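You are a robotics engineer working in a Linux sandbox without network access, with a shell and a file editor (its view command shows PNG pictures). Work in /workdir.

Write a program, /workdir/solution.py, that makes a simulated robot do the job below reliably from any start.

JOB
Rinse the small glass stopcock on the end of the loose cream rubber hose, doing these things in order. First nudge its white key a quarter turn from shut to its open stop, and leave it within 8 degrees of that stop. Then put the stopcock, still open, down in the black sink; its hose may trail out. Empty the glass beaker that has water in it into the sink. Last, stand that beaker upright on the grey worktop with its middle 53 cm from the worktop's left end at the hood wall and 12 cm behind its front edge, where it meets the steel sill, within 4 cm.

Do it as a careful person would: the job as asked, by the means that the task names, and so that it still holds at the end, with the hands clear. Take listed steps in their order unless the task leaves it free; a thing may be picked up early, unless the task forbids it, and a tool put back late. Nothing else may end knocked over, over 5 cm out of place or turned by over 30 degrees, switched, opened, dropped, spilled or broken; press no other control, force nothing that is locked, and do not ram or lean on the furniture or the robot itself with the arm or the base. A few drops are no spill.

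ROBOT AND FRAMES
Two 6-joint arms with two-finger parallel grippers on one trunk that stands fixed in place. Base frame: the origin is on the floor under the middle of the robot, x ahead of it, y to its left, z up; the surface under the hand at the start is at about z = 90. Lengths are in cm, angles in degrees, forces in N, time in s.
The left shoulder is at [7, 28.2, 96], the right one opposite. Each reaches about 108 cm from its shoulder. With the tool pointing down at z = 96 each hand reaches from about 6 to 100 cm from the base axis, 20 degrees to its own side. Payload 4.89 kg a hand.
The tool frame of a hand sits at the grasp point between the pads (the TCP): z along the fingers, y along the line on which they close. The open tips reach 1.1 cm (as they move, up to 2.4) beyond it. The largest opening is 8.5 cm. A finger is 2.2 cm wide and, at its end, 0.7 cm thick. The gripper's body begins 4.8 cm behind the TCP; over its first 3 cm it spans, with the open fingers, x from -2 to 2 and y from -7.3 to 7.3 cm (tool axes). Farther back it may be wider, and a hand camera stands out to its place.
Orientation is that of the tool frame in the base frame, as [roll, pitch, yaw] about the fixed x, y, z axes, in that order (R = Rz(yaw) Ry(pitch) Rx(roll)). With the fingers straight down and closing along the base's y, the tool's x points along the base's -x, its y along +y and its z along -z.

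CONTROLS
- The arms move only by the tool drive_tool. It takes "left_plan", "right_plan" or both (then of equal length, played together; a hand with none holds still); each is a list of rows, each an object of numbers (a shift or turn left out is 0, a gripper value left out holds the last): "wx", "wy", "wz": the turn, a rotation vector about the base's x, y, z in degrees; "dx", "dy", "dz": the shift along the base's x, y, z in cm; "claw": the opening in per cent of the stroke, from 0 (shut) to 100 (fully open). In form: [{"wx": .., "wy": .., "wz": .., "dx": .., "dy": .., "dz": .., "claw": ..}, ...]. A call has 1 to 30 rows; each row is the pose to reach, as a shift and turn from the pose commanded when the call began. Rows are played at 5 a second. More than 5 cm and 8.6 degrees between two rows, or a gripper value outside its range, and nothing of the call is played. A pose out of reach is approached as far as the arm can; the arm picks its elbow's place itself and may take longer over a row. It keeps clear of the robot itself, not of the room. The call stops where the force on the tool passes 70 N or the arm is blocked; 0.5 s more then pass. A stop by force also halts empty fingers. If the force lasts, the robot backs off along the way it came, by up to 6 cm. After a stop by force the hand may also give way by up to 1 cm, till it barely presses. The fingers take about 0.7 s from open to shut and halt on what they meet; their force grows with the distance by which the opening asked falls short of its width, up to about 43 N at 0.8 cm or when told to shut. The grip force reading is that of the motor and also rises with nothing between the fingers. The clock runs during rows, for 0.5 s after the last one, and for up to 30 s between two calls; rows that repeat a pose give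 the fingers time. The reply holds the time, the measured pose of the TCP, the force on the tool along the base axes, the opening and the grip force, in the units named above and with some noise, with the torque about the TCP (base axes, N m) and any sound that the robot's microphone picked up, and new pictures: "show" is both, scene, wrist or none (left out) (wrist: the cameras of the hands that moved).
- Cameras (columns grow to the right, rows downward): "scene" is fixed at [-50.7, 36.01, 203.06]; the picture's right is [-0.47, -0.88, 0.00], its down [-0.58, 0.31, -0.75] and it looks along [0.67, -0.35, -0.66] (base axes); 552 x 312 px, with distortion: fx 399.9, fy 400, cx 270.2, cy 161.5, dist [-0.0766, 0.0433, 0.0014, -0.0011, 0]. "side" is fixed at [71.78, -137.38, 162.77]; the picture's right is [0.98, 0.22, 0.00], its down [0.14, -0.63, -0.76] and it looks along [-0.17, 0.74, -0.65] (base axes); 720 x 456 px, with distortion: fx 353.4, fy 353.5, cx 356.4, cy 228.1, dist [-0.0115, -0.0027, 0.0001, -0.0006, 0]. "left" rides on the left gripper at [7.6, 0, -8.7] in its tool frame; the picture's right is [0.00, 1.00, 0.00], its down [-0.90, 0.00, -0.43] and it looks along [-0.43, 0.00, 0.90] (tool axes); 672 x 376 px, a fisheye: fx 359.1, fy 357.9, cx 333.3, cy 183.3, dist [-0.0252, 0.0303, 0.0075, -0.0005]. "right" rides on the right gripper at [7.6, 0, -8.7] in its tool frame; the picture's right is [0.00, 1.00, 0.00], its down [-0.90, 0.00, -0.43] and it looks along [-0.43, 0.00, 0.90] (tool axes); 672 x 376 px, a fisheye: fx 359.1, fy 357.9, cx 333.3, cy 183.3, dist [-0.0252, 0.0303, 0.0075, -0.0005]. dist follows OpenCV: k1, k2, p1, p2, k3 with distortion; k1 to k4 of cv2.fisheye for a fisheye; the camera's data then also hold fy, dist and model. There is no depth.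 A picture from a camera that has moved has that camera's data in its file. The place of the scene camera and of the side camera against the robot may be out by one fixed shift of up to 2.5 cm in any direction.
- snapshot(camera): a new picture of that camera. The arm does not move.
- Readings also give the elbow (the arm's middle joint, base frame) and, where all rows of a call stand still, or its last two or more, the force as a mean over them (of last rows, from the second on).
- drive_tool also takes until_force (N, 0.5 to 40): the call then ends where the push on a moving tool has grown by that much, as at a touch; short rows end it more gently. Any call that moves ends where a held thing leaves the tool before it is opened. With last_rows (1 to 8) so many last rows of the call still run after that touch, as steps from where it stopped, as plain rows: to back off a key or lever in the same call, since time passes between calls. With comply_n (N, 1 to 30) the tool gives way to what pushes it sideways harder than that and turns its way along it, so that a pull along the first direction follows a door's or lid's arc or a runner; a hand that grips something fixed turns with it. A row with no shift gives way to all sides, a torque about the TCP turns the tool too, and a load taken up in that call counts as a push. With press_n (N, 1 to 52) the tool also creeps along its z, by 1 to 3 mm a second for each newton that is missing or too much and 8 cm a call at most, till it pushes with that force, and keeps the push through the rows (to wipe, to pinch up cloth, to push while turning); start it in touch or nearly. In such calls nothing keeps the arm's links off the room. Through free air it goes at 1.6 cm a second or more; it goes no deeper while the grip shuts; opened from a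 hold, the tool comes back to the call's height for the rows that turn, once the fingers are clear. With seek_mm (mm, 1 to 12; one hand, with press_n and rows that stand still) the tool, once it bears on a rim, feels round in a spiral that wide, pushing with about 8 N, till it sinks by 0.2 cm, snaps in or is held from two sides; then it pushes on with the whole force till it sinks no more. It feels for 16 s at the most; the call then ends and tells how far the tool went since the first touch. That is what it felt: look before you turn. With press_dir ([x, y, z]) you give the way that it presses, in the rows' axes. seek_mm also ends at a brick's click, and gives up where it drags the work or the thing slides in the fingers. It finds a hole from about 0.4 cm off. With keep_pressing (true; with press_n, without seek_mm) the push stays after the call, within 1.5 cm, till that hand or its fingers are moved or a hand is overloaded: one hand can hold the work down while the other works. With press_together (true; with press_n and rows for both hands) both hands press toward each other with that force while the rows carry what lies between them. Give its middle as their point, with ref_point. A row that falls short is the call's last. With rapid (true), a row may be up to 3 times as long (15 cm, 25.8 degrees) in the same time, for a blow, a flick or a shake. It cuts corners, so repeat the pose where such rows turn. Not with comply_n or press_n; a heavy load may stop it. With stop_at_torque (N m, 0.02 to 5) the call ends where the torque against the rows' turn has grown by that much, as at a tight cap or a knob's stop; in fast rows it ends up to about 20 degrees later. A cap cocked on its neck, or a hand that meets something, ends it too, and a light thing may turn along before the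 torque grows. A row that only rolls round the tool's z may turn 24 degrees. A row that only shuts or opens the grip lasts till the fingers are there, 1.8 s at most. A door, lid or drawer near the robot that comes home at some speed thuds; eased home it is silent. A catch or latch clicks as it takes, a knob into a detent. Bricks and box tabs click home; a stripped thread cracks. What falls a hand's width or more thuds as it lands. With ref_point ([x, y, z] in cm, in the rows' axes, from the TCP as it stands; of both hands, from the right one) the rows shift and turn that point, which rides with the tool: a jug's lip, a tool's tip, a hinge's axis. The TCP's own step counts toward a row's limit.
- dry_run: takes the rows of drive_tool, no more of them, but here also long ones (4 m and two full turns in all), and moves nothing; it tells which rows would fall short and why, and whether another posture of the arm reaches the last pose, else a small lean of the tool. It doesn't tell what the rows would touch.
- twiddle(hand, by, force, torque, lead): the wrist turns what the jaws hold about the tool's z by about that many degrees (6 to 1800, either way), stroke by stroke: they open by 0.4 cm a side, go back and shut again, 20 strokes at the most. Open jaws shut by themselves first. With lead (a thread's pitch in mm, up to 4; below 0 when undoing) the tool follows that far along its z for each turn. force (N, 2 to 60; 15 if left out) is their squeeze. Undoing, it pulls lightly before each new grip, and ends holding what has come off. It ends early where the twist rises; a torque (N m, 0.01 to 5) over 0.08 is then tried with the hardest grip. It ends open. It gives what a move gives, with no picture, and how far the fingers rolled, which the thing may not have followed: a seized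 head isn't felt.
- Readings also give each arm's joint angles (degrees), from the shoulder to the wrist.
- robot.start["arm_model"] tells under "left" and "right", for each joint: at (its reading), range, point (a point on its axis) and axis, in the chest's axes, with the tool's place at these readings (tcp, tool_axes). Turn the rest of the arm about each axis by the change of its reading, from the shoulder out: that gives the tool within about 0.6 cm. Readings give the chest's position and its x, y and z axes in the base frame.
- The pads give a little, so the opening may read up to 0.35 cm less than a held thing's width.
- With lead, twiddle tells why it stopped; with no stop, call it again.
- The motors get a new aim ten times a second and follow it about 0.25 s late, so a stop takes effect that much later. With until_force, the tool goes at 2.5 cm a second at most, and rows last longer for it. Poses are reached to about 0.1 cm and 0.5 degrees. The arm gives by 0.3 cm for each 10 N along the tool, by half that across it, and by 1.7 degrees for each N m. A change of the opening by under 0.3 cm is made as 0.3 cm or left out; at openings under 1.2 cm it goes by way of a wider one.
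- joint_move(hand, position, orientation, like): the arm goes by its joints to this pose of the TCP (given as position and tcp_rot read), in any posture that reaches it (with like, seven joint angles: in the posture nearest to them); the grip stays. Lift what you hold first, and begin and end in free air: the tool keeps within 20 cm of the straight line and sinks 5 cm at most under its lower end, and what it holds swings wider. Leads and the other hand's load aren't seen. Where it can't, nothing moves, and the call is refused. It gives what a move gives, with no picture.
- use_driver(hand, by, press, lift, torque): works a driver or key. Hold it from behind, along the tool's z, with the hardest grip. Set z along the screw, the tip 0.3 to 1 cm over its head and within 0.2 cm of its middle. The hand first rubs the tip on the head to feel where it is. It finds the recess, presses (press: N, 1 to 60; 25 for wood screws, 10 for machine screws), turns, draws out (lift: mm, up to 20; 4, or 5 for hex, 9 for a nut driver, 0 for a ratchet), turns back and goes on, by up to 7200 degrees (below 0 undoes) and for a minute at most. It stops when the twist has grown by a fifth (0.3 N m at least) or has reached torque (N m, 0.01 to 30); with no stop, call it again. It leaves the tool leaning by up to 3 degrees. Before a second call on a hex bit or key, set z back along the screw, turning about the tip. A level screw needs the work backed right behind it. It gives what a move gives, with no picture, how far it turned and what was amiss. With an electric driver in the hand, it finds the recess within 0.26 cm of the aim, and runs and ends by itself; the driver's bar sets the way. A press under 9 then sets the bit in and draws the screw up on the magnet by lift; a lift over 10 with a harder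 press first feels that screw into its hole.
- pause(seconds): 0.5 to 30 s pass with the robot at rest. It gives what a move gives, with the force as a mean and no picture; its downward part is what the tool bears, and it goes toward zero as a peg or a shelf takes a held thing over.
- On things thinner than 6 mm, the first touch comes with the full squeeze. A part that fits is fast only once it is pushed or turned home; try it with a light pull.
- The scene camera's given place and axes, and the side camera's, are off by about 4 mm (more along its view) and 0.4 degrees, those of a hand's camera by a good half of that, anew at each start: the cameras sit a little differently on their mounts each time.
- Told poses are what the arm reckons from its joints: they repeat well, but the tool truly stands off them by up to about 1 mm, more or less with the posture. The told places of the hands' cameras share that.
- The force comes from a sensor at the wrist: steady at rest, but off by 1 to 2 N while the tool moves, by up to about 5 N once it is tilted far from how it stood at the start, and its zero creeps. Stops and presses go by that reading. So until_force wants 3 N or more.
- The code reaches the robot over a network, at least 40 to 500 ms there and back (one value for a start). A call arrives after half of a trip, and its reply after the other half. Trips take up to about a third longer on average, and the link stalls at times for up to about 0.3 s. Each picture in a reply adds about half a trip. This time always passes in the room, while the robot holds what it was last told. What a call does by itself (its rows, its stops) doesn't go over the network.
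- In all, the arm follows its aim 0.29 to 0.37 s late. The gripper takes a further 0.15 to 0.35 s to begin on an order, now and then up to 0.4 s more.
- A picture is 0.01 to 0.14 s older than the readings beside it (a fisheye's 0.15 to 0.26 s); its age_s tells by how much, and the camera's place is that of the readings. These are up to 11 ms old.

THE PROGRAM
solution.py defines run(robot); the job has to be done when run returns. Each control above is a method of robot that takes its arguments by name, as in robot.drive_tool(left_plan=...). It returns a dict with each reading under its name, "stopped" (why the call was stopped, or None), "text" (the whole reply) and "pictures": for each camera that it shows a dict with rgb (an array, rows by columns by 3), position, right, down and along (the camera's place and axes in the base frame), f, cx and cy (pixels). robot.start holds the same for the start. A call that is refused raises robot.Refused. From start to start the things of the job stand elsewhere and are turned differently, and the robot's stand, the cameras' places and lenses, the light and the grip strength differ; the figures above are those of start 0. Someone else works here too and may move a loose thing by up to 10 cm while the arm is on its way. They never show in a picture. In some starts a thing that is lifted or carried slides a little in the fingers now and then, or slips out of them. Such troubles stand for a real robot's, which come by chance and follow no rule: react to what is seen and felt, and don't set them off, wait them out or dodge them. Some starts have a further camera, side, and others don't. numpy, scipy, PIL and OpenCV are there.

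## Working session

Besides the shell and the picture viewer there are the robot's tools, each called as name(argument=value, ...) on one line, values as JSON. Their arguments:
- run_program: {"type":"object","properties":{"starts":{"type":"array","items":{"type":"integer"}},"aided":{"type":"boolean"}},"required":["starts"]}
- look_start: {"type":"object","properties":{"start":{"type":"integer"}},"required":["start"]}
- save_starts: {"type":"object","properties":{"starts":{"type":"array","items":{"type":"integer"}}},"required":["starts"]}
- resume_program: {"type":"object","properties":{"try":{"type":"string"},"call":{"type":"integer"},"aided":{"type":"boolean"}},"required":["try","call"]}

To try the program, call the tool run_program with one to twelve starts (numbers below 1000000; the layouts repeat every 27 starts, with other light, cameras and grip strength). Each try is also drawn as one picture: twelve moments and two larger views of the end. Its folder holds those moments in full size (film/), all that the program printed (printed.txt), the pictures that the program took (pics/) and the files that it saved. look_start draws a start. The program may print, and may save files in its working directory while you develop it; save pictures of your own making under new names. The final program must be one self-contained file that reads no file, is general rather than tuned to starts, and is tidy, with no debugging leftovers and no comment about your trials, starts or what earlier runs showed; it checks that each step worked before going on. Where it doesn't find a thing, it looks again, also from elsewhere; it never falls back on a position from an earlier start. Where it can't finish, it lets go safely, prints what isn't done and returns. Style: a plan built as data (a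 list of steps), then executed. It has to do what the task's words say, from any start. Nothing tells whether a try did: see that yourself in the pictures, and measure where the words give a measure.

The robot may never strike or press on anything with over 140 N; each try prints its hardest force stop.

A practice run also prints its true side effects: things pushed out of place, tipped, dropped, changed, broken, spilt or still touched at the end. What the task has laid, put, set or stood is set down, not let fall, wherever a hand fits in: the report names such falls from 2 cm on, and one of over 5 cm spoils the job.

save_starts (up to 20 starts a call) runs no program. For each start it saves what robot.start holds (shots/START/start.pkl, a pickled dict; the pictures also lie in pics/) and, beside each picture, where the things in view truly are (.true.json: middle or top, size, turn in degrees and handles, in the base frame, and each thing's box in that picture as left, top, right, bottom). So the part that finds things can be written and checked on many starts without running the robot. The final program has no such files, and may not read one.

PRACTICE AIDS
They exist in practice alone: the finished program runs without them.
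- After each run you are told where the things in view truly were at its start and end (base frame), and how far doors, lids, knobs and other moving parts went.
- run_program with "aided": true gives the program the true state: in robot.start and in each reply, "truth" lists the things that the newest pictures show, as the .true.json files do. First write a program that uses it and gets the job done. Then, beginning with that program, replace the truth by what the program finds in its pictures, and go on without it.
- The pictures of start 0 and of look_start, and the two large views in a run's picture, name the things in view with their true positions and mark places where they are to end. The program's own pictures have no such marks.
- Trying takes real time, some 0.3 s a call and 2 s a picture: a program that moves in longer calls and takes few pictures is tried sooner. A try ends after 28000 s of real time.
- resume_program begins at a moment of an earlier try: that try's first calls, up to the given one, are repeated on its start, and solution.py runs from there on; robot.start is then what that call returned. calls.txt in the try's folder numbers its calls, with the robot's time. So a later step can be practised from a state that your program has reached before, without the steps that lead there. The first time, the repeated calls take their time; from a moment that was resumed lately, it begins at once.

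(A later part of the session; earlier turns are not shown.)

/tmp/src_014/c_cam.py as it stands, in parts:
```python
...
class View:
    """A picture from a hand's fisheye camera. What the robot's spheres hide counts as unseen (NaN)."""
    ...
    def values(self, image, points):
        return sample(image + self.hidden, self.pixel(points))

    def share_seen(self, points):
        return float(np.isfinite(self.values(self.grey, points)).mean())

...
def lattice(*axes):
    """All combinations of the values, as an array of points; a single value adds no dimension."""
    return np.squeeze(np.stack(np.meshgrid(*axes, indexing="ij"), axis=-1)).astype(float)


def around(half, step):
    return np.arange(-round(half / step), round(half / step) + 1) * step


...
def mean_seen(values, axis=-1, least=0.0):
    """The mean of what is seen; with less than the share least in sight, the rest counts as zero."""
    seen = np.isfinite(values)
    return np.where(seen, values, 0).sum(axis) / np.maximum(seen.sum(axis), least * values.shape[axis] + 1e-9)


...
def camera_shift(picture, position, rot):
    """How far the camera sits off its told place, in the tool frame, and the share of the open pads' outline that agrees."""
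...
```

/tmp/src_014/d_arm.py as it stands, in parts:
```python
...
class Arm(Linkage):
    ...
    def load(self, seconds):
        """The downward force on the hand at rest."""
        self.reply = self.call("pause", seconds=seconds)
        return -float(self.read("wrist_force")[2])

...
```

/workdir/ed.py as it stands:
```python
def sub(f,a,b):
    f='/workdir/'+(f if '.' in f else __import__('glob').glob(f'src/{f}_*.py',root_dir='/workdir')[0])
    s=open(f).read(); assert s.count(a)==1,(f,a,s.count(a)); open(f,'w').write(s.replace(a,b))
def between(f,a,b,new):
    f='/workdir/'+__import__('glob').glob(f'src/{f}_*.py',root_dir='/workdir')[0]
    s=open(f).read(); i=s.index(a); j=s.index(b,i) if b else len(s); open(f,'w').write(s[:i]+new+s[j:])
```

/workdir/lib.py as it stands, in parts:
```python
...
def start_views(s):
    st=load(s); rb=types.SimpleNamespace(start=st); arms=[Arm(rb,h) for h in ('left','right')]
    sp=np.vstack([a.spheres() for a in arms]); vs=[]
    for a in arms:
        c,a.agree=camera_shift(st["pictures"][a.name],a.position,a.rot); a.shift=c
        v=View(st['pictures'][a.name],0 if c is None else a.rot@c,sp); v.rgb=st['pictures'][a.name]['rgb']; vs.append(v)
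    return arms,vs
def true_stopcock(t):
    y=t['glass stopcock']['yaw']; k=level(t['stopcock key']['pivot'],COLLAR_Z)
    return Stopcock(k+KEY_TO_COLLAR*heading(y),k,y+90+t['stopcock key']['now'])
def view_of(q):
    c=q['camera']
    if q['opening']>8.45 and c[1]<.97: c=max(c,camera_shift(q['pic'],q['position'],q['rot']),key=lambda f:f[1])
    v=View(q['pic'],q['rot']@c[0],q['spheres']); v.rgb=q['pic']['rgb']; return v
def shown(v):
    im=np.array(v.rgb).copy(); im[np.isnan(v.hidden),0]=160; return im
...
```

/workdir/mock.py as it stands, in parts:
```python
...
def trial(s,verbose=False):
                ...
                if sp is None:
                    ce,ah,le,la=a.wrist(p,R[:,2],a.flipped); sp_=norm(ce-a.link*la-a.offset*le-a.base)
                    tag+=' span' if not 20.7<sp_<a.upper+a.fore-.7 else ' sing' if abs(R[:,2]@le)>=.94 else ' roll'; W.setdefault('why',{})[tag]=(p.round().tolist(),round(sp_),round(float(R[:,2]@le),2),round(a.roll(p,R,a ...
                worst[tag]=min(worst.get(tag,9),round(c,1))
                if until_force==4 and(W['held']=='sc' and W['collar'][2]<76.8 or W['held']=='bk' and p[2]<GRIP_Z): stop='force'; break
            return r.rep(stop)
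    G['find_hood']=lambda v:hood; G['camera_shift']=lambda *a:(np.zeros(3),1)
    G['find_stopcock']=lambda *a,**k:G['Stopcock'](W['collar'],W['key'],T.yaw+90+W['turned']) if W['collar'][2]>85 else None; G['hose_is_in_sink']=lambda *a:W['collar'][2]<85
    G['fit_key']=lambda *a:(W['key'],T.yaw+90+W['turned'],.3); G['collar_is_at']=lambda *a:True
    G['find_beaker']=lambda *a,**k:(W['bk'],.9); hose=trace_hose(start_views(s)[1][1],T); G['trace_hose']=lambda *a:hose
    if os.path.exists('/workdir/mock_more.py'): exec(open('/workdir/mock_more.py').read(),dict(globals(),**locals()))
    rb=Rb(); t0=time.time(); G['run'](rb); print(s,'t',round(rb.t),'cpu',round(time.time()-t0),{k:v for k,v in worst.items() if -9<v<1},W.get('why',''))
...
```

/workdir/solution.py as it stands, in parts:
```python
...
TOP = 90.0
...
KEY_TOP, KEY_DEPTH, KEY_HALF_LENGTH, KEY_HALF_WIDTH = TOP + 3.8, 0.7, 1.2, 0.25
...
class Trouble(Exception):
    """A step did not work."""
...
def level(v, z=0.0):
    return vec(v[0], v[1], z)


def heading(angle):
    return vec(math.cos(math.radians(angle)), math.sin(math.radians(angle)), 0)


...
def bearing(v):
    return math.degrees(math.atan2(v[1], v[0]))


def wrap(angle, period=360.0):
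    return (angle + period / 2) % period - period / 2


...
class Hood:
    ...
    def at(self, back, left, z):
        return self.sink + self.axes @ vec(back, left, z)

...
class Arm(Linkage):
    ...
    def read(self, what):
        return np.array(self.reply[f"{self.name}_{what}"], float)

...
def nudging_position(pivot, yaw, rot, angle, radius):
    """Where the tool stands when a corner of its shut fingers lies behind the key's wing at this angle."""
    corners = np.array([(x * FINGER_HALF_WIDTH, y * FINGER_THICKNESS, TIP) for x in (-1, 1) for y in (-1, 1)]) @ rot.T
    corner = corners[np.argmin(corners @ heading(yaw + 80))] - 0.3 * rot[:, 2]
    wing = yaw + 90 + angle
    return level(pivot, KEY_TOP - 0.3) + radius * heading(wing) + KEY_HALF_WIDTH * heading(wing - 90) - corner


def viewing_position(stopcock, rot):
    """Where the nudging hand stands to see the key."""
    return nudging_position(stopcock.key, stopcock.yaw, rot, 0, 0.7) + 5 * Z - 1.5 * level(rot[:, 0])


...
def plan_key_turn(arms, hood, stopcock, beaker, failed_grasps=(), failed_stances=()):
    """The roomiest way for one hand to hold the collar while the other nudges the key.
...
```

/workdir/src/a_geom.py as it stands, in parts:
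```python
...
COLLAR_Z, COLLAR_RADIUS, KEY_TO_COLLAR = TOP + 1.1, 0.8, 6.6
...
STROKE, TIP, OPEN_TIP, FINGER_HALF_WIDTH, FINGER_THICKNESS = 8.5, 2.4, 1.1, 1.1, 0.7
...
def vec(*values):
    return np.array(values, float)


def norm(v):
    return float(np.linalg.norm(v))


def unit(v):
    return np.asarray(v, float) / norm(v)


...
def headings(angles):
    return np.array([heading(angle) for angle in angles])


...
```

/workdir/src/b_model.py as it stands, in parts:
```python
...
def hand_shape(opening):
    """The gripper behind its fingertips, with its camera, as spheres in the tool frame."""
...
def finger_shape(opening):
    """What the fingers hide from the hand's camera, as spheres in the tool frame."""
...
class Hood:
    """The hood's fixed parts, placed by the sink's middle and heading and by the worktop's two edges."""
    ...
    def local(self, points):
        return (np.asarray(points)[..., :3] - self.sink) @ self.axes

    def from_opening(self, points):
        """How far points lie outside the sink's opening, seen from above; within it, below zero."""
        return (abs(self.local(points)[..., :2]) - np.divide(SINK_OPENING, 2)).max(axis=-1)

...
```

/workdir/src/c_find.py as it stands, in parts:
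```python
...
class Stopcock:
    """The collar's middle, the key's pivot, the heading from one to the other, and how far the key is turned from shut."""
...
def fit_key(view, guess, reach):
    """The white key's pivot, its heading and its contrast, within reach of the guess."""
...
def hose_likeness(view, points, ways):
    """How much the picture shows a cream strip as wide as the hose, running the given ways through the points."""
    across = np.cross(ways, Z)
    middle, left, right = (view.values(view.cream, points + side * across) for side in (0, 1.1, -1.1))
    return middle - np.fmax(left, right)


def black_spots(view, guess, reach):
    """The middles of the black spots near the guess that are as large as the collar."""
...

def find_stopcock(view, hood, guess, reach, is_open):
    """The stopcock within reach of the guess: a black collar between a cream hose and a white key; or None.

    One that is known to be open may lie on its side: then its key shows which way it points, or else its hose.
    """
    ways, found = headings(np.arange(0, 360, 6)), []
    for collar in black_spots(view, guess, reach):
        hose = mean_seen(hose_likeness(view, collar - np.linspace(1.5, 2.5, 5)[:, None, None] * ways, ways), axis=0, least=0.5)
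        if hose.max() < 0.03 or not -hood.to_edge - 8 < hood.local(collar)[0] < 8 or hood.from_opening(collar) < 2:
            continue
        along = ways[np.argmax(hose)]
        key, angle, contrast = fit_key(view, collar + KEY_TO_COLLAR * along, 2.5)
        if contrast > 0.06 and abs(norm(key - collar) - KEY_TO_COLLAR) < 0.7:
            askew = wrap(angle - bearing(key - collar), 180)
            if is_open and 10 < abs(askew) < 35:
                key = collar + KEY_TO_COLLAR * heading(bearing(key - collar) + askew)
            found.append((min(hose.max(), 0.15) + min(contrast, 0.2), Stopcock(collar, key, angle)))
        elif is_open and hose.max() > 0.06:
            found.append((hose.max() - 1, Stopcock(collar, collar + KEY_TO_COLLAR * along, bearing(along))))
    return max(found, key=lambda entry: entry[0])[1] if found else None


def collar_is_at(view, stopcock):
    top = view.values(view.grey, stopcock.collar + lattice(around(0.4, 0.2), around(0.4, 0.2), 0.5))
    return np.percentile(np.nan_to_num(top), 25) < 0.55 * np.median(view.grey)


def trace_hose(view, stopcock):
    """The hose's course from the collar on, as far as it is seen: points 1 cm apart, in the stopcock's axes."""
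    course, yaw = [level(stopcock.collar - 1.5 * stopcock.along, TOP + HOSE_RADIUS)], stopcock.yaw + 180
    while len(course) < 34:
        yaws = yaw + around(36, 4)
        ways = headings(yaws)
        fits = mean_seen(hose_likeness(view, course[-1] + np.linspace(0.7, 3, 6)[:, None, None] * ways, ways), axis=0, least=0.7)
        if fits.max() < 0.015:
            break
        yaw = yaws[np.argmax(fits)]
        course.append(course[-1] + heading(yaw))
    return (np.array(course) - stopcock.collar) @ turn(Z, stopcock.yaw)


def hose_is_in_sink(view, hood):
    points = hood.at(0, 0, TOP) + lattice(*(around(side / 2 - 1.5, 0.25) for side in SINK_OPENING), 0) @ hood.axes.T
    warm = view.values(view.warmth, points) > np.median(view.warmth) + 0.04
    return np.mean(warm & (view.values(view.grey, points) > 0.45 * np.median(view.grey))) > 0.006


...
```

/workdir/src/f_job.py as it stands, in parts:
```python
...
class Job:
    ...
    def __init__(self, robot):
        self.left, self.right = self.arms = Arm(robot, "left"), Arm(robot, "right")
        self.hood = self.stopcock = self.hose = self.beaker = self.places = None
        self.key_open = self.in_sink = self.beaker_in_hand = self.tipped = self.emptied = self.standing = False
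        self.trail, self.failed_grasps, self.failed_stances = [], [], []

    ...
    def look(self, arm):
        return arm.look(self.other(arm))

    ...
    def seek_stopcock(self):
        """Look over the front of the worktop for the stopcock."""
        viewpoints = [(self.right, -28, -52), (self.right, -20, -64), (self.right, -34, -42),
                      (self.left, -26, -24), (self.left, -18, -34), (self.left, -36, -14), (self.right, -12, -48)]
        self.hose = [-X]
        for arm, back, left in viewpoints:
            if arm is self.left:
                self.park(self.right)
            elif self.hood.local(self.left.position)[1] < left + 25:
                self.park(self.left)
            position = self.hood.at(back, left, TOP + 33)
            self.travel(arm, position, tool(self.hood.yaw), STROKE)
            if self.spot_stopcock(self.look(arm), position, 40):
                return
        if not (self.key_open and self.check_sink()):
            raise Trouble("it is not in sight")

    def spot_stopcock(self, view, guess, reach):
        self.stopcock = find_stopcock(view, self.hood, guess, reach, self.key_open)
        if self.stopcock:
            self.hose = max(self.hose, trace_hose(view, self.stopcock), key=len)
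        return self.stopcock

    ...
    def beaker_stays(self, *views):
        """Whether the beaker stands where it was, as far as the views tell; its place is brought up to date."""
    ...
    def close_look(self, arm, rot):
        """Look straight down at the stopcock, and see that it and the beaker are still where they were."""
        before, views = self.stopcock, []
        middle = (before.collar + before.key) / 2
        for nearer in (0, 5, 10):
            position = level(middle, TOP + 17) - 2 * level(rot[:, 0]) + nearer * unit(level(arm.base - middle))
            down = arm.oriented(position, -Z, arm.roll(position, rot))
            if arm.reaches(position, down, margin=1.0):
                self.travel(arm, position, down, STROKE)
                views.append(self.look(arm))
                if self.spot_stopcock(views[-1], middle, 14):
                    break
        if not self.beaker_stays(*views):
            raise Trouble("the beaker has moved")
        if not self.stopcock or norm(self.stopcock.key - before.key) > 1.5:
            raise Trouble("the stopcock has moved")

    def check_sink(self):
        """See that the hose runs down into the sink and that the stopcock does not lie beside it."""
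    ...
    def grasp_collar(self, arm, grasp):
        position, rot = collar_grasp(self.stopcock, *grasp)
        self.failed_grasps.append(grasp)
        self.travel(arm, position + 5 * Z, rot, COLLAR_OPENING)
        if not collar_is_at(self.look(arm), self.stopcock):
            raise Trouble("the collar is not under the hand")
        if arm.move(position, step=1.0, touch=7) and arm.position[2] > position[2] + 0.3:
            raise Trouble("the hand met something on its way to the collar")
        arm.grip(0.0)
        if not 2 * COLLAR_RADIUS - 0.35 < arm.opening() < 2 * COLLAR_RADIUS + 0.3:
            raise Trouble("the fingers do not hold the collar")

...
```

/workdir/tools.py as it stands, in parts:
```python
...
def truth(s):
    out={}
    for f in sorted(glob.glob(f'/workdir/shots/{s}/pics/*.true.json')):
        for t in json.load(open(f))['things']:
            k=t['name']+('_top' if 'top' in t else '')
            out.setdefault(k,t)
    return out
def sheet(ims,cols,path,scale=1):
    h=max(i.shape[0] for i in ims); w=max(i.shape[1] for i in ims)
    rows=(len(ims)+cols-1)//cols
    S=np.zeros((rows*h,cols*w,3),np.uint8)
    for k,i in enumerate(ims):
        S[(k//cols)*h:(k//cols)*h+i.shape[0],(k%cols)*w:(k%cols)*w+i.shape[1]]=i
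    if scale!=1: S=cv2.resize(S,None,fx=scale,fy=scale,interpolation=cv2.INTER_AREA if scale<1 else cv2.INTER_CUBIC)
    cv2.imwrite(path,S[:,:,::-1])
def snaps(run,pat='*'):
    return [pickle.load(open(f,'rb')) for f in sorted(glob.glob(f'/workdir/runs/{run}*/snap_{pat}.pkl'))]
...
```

View /workdir/v/a.png

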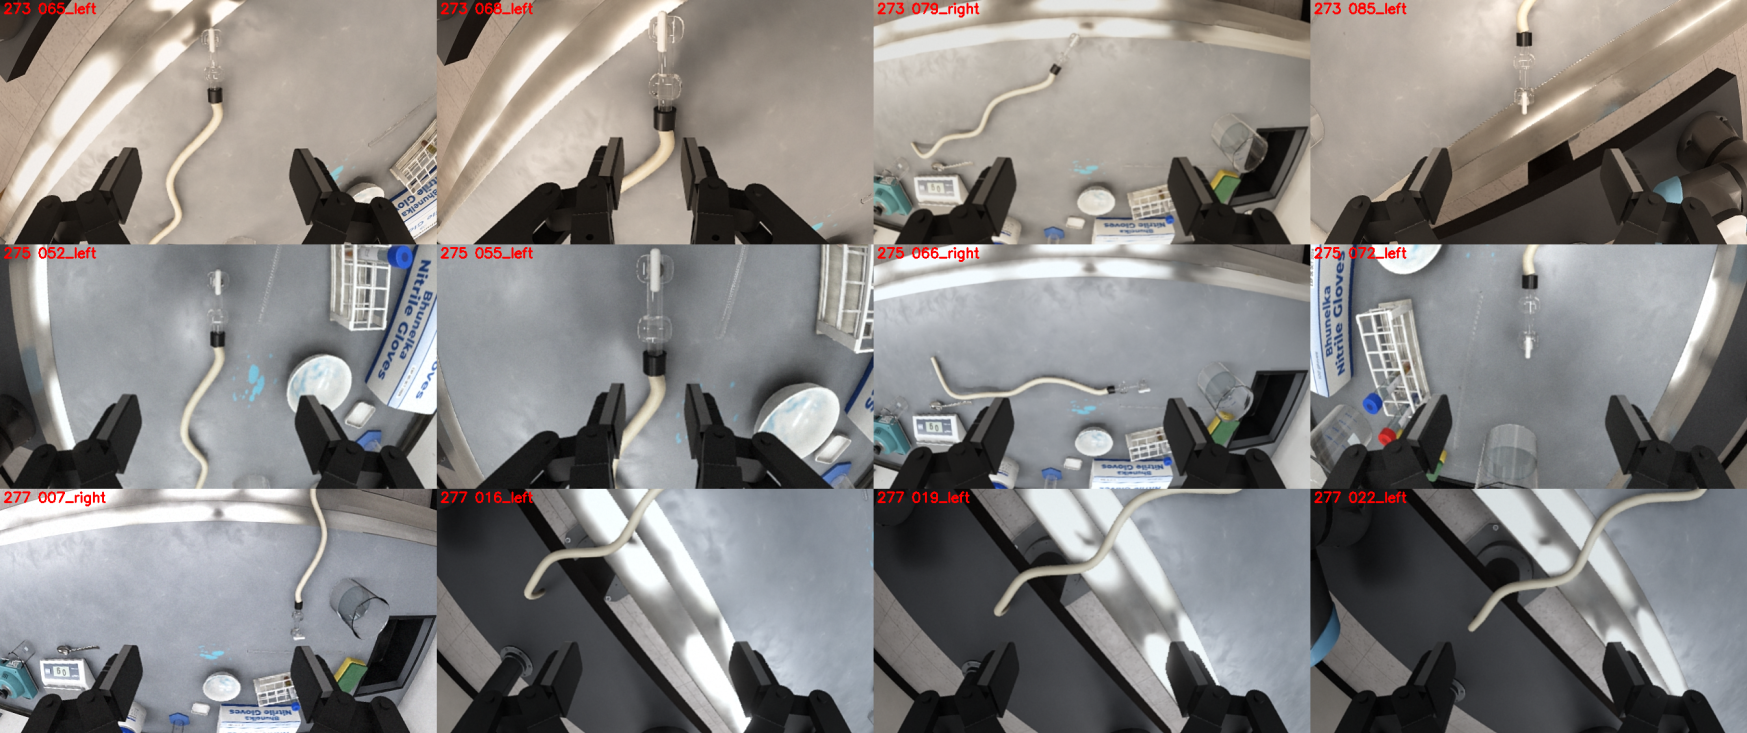

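```bash
cd /workdir && cat runs/015_start277/pics/007_right.json | head -c 700; cat >> lib.py <<'E'
def run_view(path,opening=STROKE):
    j=json.load(open(path+'.json')); j['rgb']=cv2.imread(path+'.png')[:,:,::-1].copy()
    if 'f' not in j: j['f']=j['fx']
    A=np.array([j['right'],j['down'],j['along']]); B=np.array([[0,1,0],[-.9026,0,-.4305],[-.4305,0,.9026]]); rot=A.T@B; pos=vec(*j['position'])-rot@vec(7.6,0,-8.7)
    hand=np.vstack([hand_shape(opening),finger_shape(opening)]); sp=np.column_stack([pos+hand[:,:3]@rot.T,hand[:,3]])
    c=camera_shift(j,pos,rot) if opening==STROKE else (np.zeros(3),0)
    v=View(j,rot@c[0]*(c[1]>.7),sp); v.rgb=j['rgb']; v.pos=pos; v.rot=rot; return v
E
python - <<'E'
from lib import *
v=run_view('runs/015_start277/pics/007_right'); h=Hood(vec(68,43,90),0,33,15)
ways=headings(np.arange(0,360,6))
for c in black_spots(v,v.pos,40):
    hose = mean_seen(hose_likeness(v, c - np.linspace(1.5, 2.5, 5)[:, None, None] * ways, ways), axis=0, least=0.5)
    if hose.max()<.03: continue
    k=fit_key(v,c+KEY_TO_COLLAR*ways[np.argmax(hose)],2.5)
    print(c.round(1),round(hose.max(),3),k[0].round(1),k[1],round(k[2],3),round(norm(k[0]-c),2), v.values(v.grey,c[None]), np.median(v.grey))
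r=find_stopcock(v,h,v.pos,40,False); print(r.collar,r.key)
E
```

```text
{"position": [32.5, -8.97, 131.81], "right": [0.0011, 1.0, -0.0011], "down": [0.903, -0.0005, 0.4298], "along": [0.4298, -0.0014, -0.903], "f": 359.1, "cx": 333.3, "cy": 183.3, "fy": 357.9, "dist": [-0.0252, 0.0303, 0.0075, -0.0005], "model": "fisheye", "age_s": 0.202}[32.1  7.8 91.1] 0.066 [30.2  1.3 91.1] 10.0 0.103 6.73 [93.330986] 166.24971
[51.2  7.5 91.1] 0.156 [57.1  7.  91.1] 129.0 0.101 5.87 [44.596245] 166.24971
[ 62.9 -47.3  91.1] 0.05 [ 59.3 -44.5  91.1] 33.0 0.074 4.53 [123.73911] 166.24971
[68.1 -5.7 91.1] 0.052 [60.7 -8.8 91.1] 91.0 0.084 8.03 [70.57594] 166.24971
[79.8 -5.6 91.1] 0.113 [ 77.6 -11.8  91.1] 58.0 0.193 6.58 [58.167995] 166.24971
[32.14472002  7.7856988  91.1       ] [30.23487054  1.33378294 91.1       ]
```

```bash
cd /workdir && cat > reg_far.py <<'E'
from lib import *
ways=headings(np.arange(0,360,6)); rows=[]
def cands(v,h,guess,reach,T,tag):
    hit=False
    for c in black_spots(v,guess,reach):
        hose = mean_seen(hose_likeness(v, c - np.linspace(1.5, 2.5, 5)[:, None, None] * ways, ways), axis=0, least=0.5)
        true=T is not None and norm(c-T.collar)<1.5
        if not true and (hose.max()<.03 or not -h.to_edge-8<h.local(c)[0]<8 or h.from_opening(c)<2): continue
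        k=fit_key(v,c+KEY_TO_COLLAR*ways[np.argmax(hose)],2.5)
        far=mean_seen(hose_likeness(v, c - np.linspace(1.5, 2.5, 5)[:, None] * unit(k[0]-c), unit(k[0]-c)), axis=0, least=0.5)
        g=np.nanpercentile(v.values(v.grey,c+lattice(around(.4,.2),around(.4,.2),0)),25)/np.median(v.grey)
        rows.append((tag,true,hose.max(),k[2],norm(k[0]-c)-6.6,g,float(far),norm(v.eye-c))); hit|=true
    if T is not None and not hit and v.share_seen(np.array([T.key,T.collar,T.collar-2.5*T.along]))==1: print('no spot',tag)
for run in sorted(glob.glob('runs/0[0-9][0-9]_start*')):
    if int(run[5:8])<9: continue
    for f in sorted(glob.glob(run+'/snap_*.pkl')):
        if not('seek_' in f or 'check_sink' in f or 'close_look' in f): continue
        q=pickle.load(open(f,'rb')); k=q['known']
        if 'stopcock key' not in k or not q['hood']: continue
        T=true_stopcock(k) if 'check_sink' not in f else None
        if T and k['glass stopcock']['tilt']>20: continue
        if 'close' in f and norm(q['position']-T.key)>25: continue
        cands(view_of(q),Hood(*q['hood']),q['position'],14 if 'close' in f else 40,T,f[5:])
pickle.dump(rows,open('/tmp/far.pkl','wb'))
E
python - < reg_far.py; python - <<'E'
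import pickle,numpy as np
rows=pickle.load(open('/tmp/far.pkl','rb')); tags=np.array([r[0] for r in rows]); r=np.array([x[1:] for x in rows],float)
t=r[:,0]==1; print(t.sum(),(~t).sum())
np.set_printoptions(suppress=True,linewidth=150)
for nm,m in (('true',t),('false',~t)): print(nm); print(np.percentile(r[m,1:],[0,1,5,50,95,99,100],axis=0).round(3))
m=~t&(r[:,2]>.06)&(abs(r[:,3])<1.2); print(m.sum())
for a,b in zip(tags[m],r[m]): print(a,b[1:].round(3))
print('weak true')
m=t&((r[:,2]<.08)|(abs(r[:,3])>.55)|(r[:,1]<.07)|(r[:,4]>.4))
for a,b in zip(tags[m],r[m]): print(a,b[1:].round(3))
E
```

```text
no spot 010_start87/snap_03_seek_beaker.pkl
no spot 010_start92/snap_03_seek_beaker.pkl
no spot 010_start96/snap_03_seek_beaker.pkl
no spot 011_start111/snap_03_seek_beaker.pkl
no spot 012_start138/snap_03_seek_beaker.pkl
no spot 012_start149/snap_03_seek_beaker.pkl
265 77
true
[[ 0.031  0.023 -2.335  0.15  -0.095 24.032]
 [ 0.042  0.044 -1.622  0.151 -0.051 24.046]
 [ 0.065  0.12  -0.306  0.162  0.011 24.486]
 [ 0.128  0.227 -0.102  0.208  0.117 26.268]
 [ 0.185  0.362  0.039  0.343  0.178 53.617]
 [ 0.203  0.402  0.345  0.36   0.192 58.456]
 [ 0.204  0.417  1.239  0.374  0.193 60.077]]
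false
[[ 0.03   0.001 -2.768  0.167 -0.151 28.246]
 [ 0.031  0.002 -2.728  0.191 -0.148 28.444]
 [ 0.032  0.006 -2.679  0.27  -0.112 30.425]
 [ 0.05   0.077 -1.536  0.392  0.016 54.134]
 [ 0.107  0.295  1.487  0.542  0.065 63.809]
 [ 0.146  0.424  2.466  0.59   0.085 64.831]
 [ 0.158  0.442  2.55   0.611  0.091 65.684]]
27
010_start106/snap_02_seek_stopcock.pkl [ 0.054  0.216  0.581  0.426 -0.007 54.043]
010_start106/snap_02_seek_stopcock.pkl [ 0.051  0.151  0.247  0.379 -0.094 53.194]
010_start106/snap_02_seek_stopcock.pkl [ 0.04   0.233  0.519  0.317  0.04  54.326]
010_start81/snap_03_seek_beaker.pkl [ 0.11   0.067 -0.68   0.342 -0.024 49.644]
010_start81/snap_03_seek_beaker.pkl [ 0.067  0.084  0.451  0.337 -0.017 61.54 ]
010_start87/snap_02_seek_stopcock.pkl [ 0.032  0.079  0.828  0.413  0.014 53.623]
010_start96/snap_02_seek_stopcock.pkl [ 0.06   0.272  0.44   0.55   0.017 64.561]
010_start96/snap_02_seek_stopcock.pkl [ 0.036  0.077  0.772  0.431  0.006 53.206]
010_start96/snap_02_seek_stopcock.pkl [ 0.057  0.327  0.831  0.275 -0.034 62.477]
010_start98/snap_03_seek_stopcock.pkl [ 0.072  0.196  0.016  0.394  0.054 60.412]
010_start98/snap_10_seek_stopcock.pkl [ 0.072  0.207  0.291  0.401  0.029 60.409]
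010_start98/snap_13_seek_stopcock.pkl [ 0.07   0.199  0.032  0.392  0.036 60.42 ]
010_start98/snap_16_seek_stopcock.pkl [ 0.069  0.22  -0.042  0.39   0.064 60.465]
010_start98/snap_19_seek_stopcock.pkl [ 0.062  0.194 -0.02   0.388  0.05  60.338]
010_start99/snap_03_seek_beaker.pkl [ 0.073  0.149 -0.277  0.401  0.048 63.07 ]
011_start112/snap_02_seek_stopcock.pkl [ 0.035  0.199  0.123  0.363  0.002 53.974]
011_start127/snap_02_seek_stopcock.pkl [ 0.032  0.065  1.151  0.405  0.003 53.863]
012_start151/snap_02_seek_stopcock.pkl [ 0.056  0.134  0.701  0.348 -0.003 54.457]
013_start162/snap_03_seek_beaker.pkl [ 0.058  0.062  0.352  0.32  -0.022 61.493]
013_start180/snap_03_seek_beaker.pkl [ 0.09   0.133 -0.086  0.391  0.083 62.932]
013_start185/snap_03_seek_beaker.pkl [ 0.039  0.201 -0.288  0.427  0.029 53.421]
013_start186/snap_03_seek_beaker.pkl [ 0.05   0.069 -0.917  0.327 -0.033 61.78 ]
014_start225/snap_22_close_look.pkl [ 0.158  0.312  0.461  0.392  0.021 28.507]
014_start234/snap_02_seek_stopcock.pkl [ 0.057  0.291 -0.509  0.553  0.05  65.684]
014_start234/snap_03_seek_beaker.pkl [ 0.066  0.166 -0.751  0.409  0.07  63.202]
014_start236/snap_02_seek_stopcock.pkl [ 0.035  0.418  1.173  0.198 -0.086 63.767]
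014_start236/snap_18_check_sink.pkl [ 0.049  0.074 -0.873  0.53  -0.13  36.348]
weak true
010_start100/snap_03_seek_beaker.pkl [ 0.037  0.212 -0.284  0.273  0.021 50.131]
010_start92/snap_02_seek_stopcock.pkl [ 0.05   0.143 -0.229  0.339  0.049 42.086]
011_start115/snap_02_seek_stopcock.pkl [ 0.115  0.037 -2.095  0.227  0.085 47.724]
011_start118/snap_02_seek_stopcock.pkl [ 0.084  0.023 -2.335  0.212  0.047 47.541]
011_start118/snap_04_seek_beaker.pkl [ 0.066  0.188 -0.13   0.157  0.007 50.975]
011_start127/snap_03_seek_beaker.pkl [ 0.054  0.184 -0.284  0.264  0.03  50.245]
012_start142/snap_02_seek_stopcock.pkl [ 0.134  0.027 -1.473  0.236 -0.036 47.741]
012_start154/snap_03_seek_beaker.pkl [ 0.058  0.204 -0.283  0.265  0.038 49.735]
012_start156/snap_02_seek_stopcock.pkl [ 0.067  0.15  -0.071  0.353  0.064 40.885]
012_start156/snap_03_seek_beaker.pkl [ 0.045  0.071  0.921  0.359 -0.053 53.818]
013_start181/snap_03_seek_beaker.pkl [ 0.052  0.168 -0.292  0.305  0.025 49.575]
013_start184/snap_02_seek_stopcock.pkl [ 0.062  0.13  -0.171  0.318  0.053 41.005]
013_start184/snap_03_seek_beaker.pkl [ 0.064  0.059  1.239  0.247  0.031 58.673]
013_start184/snap_09_close_look.pkl [ 0.065  0.321  0.311  0.301  0.064 26.095]
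013_start208/snap_03_seek_beaker.pkl [ 0.05   0.162 -0.284  0.328  0.03  50.112]
014_start218/snap_11_seek_stopcock.pkl [ 0.031  0.138 -0.105  0.35   0.035 42.021]
014_start220/snap_03_seek_beaker.pkl [ 0.052  0.048 -1.888  0.188  0.001 50.732]
014_start220/snap_04_close_look.pkl [ 0.052  0.212 -0.193  0.247  0.029 24.775]
014_start220/snap_08_close_look.pkl [ 0.034  0.182 -0.146  0.25  -0.018 24.79 ]
014_start220/snap_12_close_look.pkl [ 0.063  0.3   -0.138  0.27   0.013 26.169]
014_start226/snap_02_seek_stopcock.pkl [ 0.114  0.105 -1.116  0.2    0.025 47.421]
014_start226/snap_03_seek_stopcock.pkl [ 0.129  0.263 -0.561  0.189  0.116 49.359]
```

```bash
cd /workdir && sed -i 's/float(far),norm(v.eye-c)))/float(far),norm(v.eye-c),*h.local(c)[:2]))/' reg_far.py && python - < reg_far.py >/dev/null; python - <<'E'
import pickle,numpy as np
rows=pickle.load(open('/tmp/far.pkl','rb')); tags=np.array([r[0] for r in rows]); r=np.array([x[1:] for x in rows],float)
t=r[:,0]==1; np.set_printoptions(suppress=True,linewidth=150)
print('true back range',r[t,7].min(),r[t,7].max())
m=~t&(r[:,2]>.06)&(abs(r[:,3])<1.1)&(r[:,7]<4)
for a,b in zip(tags[m],r[m]): print(a,b[1:].round(2))
from lib import *
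ims=[]
for run,n in (('014_start220','08*'),('014_start218','11*')):
    q=snaps(run,n)[0]; ims.append(shown(view_of(q)))
sheet(ims,2,'v/a.png')
E
```

```text
true back range -32.34863051327548 -2.945044263379497
010_start106/snap_02_seek_stopcock.pkl [  0.05   0.22   0.58   0.43  -0.01  54.04  -2.6  -63.47]
010_start106/snap_02_seek_stopcock.pkl [  0.05   0.15   0.25   0.38  -0.09  53.19  -2.09 -52.94]
010_start106/snap_02_seek_stopcock.pkl [  0.04   0.23   0.52   0.32   0.04  54.33  -0.54 -48.41]
010_start81/snap_03_seek_beaker.pkl [  0.11   0.07  -0.68   0.34  -0.02  49.64  -9.6  -29.05]
010_start81/snap_03_seek_beaker.pkl [  0.07   0.08   0.45   0.34  -0.02  61.54   0.3  -47.65]
010_start87/snap_02_seek_stopcock.pkl [  0.03   0.08   0.83   0.41   0.01  53.62  -1.12 -49.43]
010_start96/snap_02_seek_stopcock.pkl [  0.06   0.27   0.44   0.55   0.02  64.56  -3.09 -90.34]
010_start96/snap_02_seek_stopcock.pkl [  0.04   0.08   0.77   0.43   0.01  53.21  -1.2  -49.56]
010_start96/snap_02_seek_stopcock.pkl [  0.06   0.33   0.83   0.28  -0.03  62.48  -9.24 -12.43]
010_start98/snap_03_seek_stopcock.pkl [  0.07   0.2    0.02   0.39   0.05  60.41   3.05 -29.93]
010_start98/snap_10_seek_stopcock.pkl [  0.07   0.21   0.29   0.4    0.03  60.41   3.02 -29.94]
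010_start98/snap_13_seek_stopcock.pkl [  0.07   0.2    0.03   0.39   0.04  60.42   3.06 -29.95]
010_start98/snap_16_seek_stopcock.pkl [  0.07   0.22  -0.04   0.39   0.06  60.46   3.07 -29.95]
010_start98/snap_19_seek_stopcock.pkl [  0.06   0.19  -0.02   0.39   0.05  60.34   3.01 -29.99]
010_start99/snap_03_seek_beaker.pkl [  0.07   0.15  -0.28   0.4    0.05  63.07  -0.93 -51.34]
011_start112/snap_02_seek_stopcock.pkl [  0.03   0.2    0.12   0.36   0.    53.97  -0.56 -48.39]
012_start151/snap_02_seek_stopcock.pkl [  0.06   0.13   0.7    0.35  -0.    54.46   0.83 -47.66]
013_start162/snap_03_seek_beaker.pkl [  0.06   0.06   0.35   0.32  -0.02  61.49  -0.04 -47.76]
013_start180/snap_03_seek_beaker.pkl [  0.09   0.13  -0.09   0.39   0.08  62.93  -0.9  -51.16]
013_start185/snap_03_seek_beaker.pkl [  0.04   0.2   -0.29   0.43   0.03  53.42 -31.23 -46.94]
013_start186/snap_03_seek_beaker.pkl [  0.05   0.07  -0.92   0.33  -0.03  61.78   0.36 -48.19]
014_start225/snap_22_close_look.pkl [  0.16   0.31   0.46   0.39   0.02  28.51  -1.15 -48.58]
014_start234/snap_02_seek_stopcock.pkl [  0.06   0.29  -0.51   0.55   0.05  65.68  -1.86 -90.62]
014_start234/snap_03_seek_beaker.pkl [  0.07   0.17  -0.75   0.41   0.07  63.2   -0.86 -51.77]
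014_start236/snap_18_check_sink.pkl [  0.05   0.07  -0.87   0.53  -0.13  36.35 -16.11  13.42]
```

View /workdir/v/a.png

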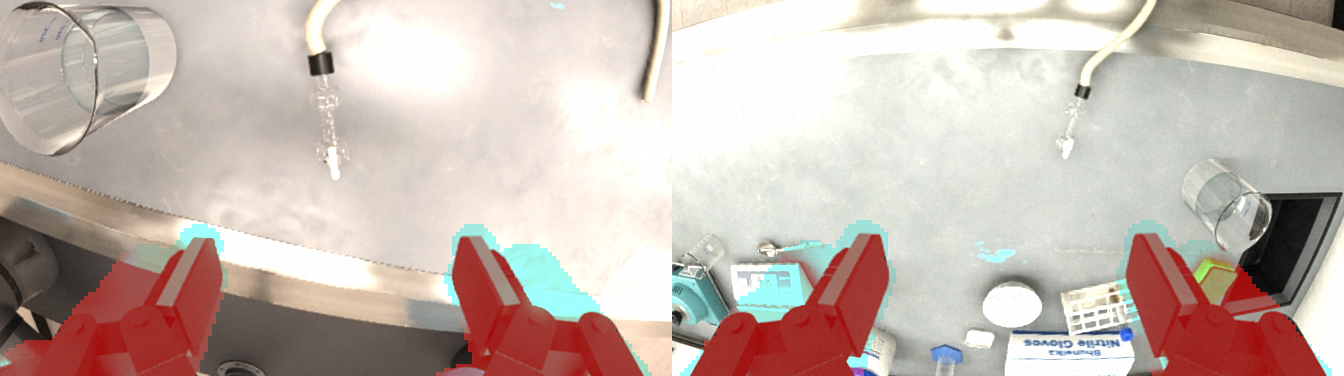

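```bash
cd /workdir && python - <<'E'
from ed import *
s=open('src/c_find.py').read()
i=s.index('def find_stopcock('); j=s.index('def trace_hose')
new='''def shade(view, collar):
    """How bright the top of a collar at this place is, as a share of the picture's usual brightness."""
    top = view.values(view.grey, collar + lattice(around(0.4, 0.2), around(0.4, 0.2), 0.5))
    return np.percentile(np.nan_to_num(top), 25) / np.median(view.grey)


def find_stopcock(view, hood, guess, reach, is_open, ruled_out=()):
    """The stopcock within reach of the guess: a black collar between a cream hose and a white key; or None.

    One that is known to be open may lie on its side: then its key shows which way it points, or else its hose.
    """
    ways, found = headings(np.arange(0, 360, 6)), []
    for collar in black_spots(view, guess, reach):
        on_worktop = -hood.to_edge - 4 < hood.local(collar)[0] < 2 and hood.from_opening(collar) > 2
        hose = mean_seen(hose_likeness(view, collar - np.linspace(1.5, 2.5, 5)[:, None, None] * ways, ways), axis=0, least=0.5)
        if not on_worktop or hose.max() < 0.02 or any(norm(collar - spot) < 2 for spot in ruled_out):
            continue
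        along, merit = ways[np.argmax(hose)], min(hose.max(), 0.15) - 0.3 * shade(view, collar)
        key, angle, contrast = fit_key(view, collar + KEY_TO_COLLAR * along, 2.5)
        misfit = abs(norm(key - collar) - KEY_TO_COLLAR)
        merit_with_key = merit + min(contrast, 0.2) - 0.1 * misfit
        if contrast > 0.06 and misfit < 0.8 and merit_with_key > 0.03:
            askew = wrap(angle - bearing(key - collar), 180)
            if is_open and 10 < abs(askew) < 35:
                key = collar + KEY_TO_COLLAR * heading(bearing(key - collar) + askew)
            found.append((merit_with_key, Stopcock(collar, key, angle)))
        elif is_open and hose.max() > 0.06:
            found.append((merit - 1, Stopcock(collar, collar + KEY_TO_COLLAR * along, bearing(along))))
    return max(found, key=lambda entry: entry[0])[1] if found else None


'''
open('src/c_find.py','w').write(s[:i]+new+s[j:])
sub('f','if not collar_is_at(self.look(arm), self.stopcock):','if shade(self.look(arm), self.stopcock.collar) > 0.55:')
sub('f','self.trail, self.failed_grasps, self.failed_stances = [], [], []','self.trail, self.ruled_out, self.failed_grasps, self.failed_stances = [], [], [], []')
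sub('f','guess, reach, self.key_open)','guess, reach, self.key_open, self.ruled_out)')
sub('f','''        if not (self.key_open and self.check_sink()):''','''        self.ruled_out = []
        if not (self.key_open and self.check_sink()):''')
sub('f','''        if not self.beaker_stays(*views):
            raise Trouble("the beaker has moved")
        if not self.stopcock or norm(self.stopcock.key - before.key) > 1.5:
            raise Trouble("the stopcock has moved")
''','''        if not self.stopcock:
            self.ruled_out.append(before.collar)
        if not self.beaker_stays(*views):
            raise Trouble("the beaker is not where it was seen")
        if not self.stopcock or norm(self.stopcock.key - before.key) > 1.5:
            raise Trouble("the stopcock is not where it was seen")
''')
s=open('src/f_job.py').read(); open('src/f_job.py','w').write(s.replace('the beaker has moved','the beaker is not where it was seen'))
sub('e','''    """Where the nudging hand stands to see the key."""
    return nudging_position(stopcock.key, stopcock.yaw, rot, 0, 0.7) + 5 * Z - 1.5 * level(rot[:, 0])''','''    """Where the nudging hand stands to see the whole key past its fingers."""
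    return level(stopcock.key, KEY_TOP) - rot @ vec(1.8, 0, 6.8)''')
E
sed -i "s/G\['collar_is_at'\]=lambda \*a:True/G['shade']=lambda *a:.2/" mock.py
cat src/[a-g]_*.py > solution.py
(python mock.py > /tmp/m.txt 2>&1 & python - < reg_sc.py > /tmp/r.txt 2>&1 & wait); grep -c '^Done' /tmp/m.txt; grep -v '^Done' /tmp/m.txt | grep -v '{} $' | cut -c1-240; grep -v 'close_look.pkl \[' /tmp/r.txt | grep -v 011_start127
python - <<'E'
from lib import *
v=run_view('runs/015_start277/pics/007_right'); h=Hood(vec(68,43,90),0,33,15)
r=find_stopcock(v,h,v.pos,40,False); print(r.collar,r.key)
for s in range(27):
    arms,vs=start_views(s); t=truth(s); T=true_stopcock(t); h=Hood(vec(*t['cup sink_top']['top']),0,33,15)
    r=plan_key_turn(arms,h,T,level(t['tall beaker']['centre'],90))
    if r[0]<1.9: print(s,round(r[0],2),r[1].name,r[2],r[4],end='; ')
n=0
for run in sorted(glob.glob('runs/0[0-9][0-9]_start*')):
    if int(run[5:8])<9: continue
    for f in sorted(glob.glob(run+'/snap_*check_sink.pkl')):
        q=pickle.load(open(f,'rb')); v=view_of(q); h=Hood(*q['hood']); n+=1
        r=find_stopcock(v,h,h.at(-10,-5,TOP),24,False)
        if r or not hose_is_in_sink(v,h): print(f, r and r.collar.round(), hose_is_in_sink(v,h))
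E
```

```text
27
0 t 170 cpu 3 {'open_key.grasp_collar': 0.7, 'open_key.let_go_of_stopcock': 0.7, 'lay_stopcock.carry': 0.5, 'lay_stopcock': 0.5} 
16 t 172 cpu 3 {'grasp_collar.travel': 0.9, 'lay_stopcock.grasp_collar': 0.9, 'lay_stopcock.carry': 0.9} 
19 t 173 cpu 3 {'open_key.grasp_collar': 0.6, 'open_key.let_go_of_stopcock': 0.6} 
  7.200e+00]
MISS runs/010_start100/snap_05_close_look.pkl right [ 44. -55. 120.]
MISS runs/010_start100/snap_08_close_look.pkl right [ 44. -55. 120.]
MISS runs/010_start106/snap_10_close_look.pkl right [ 35. -45. 120.]
MISS runs/010_start87/snap_05_close_look.pkl left [ 39.  24. 124.]
MISS runs/010_start99/snap_05_close_look.pkl right [ 40. -50. 120.]
MISS runs/010_start99/snap_10_close_look.pkl right [ 40. -50. 120.]
  7.000e-01]
MISS runs/011_start111/snap_05_close_look.pkl left [ 49.  24. 124.]
MISS runs/011_start111/snap_08_close_look.pkl left [ 49.  24. 124.]
MISS runs/011_start115/snap_02_seek_stopcock.pkl right [ 39.  -9. 123.]
MISS runs/011_start118/snap_06_close_look.pkl right [ 40. -50. 120.]
MISS runs/012_start142/snap_02_seek_stopcock.pkl right [ 40.  -9. 123.]
  2.300e-01]
  5.700e-01]
MISS runs/014_start226/snap_02_seek_stopcock.pkl right [ 40. -14. 123.]
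far 70 mean [ 0.13 -0.11  0.01 -0.07  0.19] sd [0.13 0.21 0.14 0.17 1.82] max [0.41 0.48 0.32 0.39 5.56]
close 147 mean [ 0.05  0.03 -0.05  0.01  0.26] sd [0.11 0.12 0.11 0.1  1.24] max [0.55 0.54 0.45 0.3  7.2 ]
other 48 mean [ 0.03 -0.01  0.01 -0.12  0.08] sd [0.21 0.33 0.3  0.37 8.15] max [ 0.62  0.78  1.13  1.82 50.22]
[51.21537566  7.45957252 91.1       ] [57.07341934  7.03859824 91.1       ]
0 0.52 left (15, -20, True) (1, 30, -45); 7 1.56 left (40, 10, False) (1, 10, 0); 8 1.63 right (30, -10, True) (2, 20, 0); 15 1.82 right (15, -20, False) (1, 20, 315); 16 1.08 left (40, 0, True) (2, 10, 45); 18 1.21 right (5, -10, False) (0, 30, 0); 19 0.64 left (10, -20, False) (1, 20, 0); 25 1.19 left (20, -10, False) (2, 10, 0); 
```

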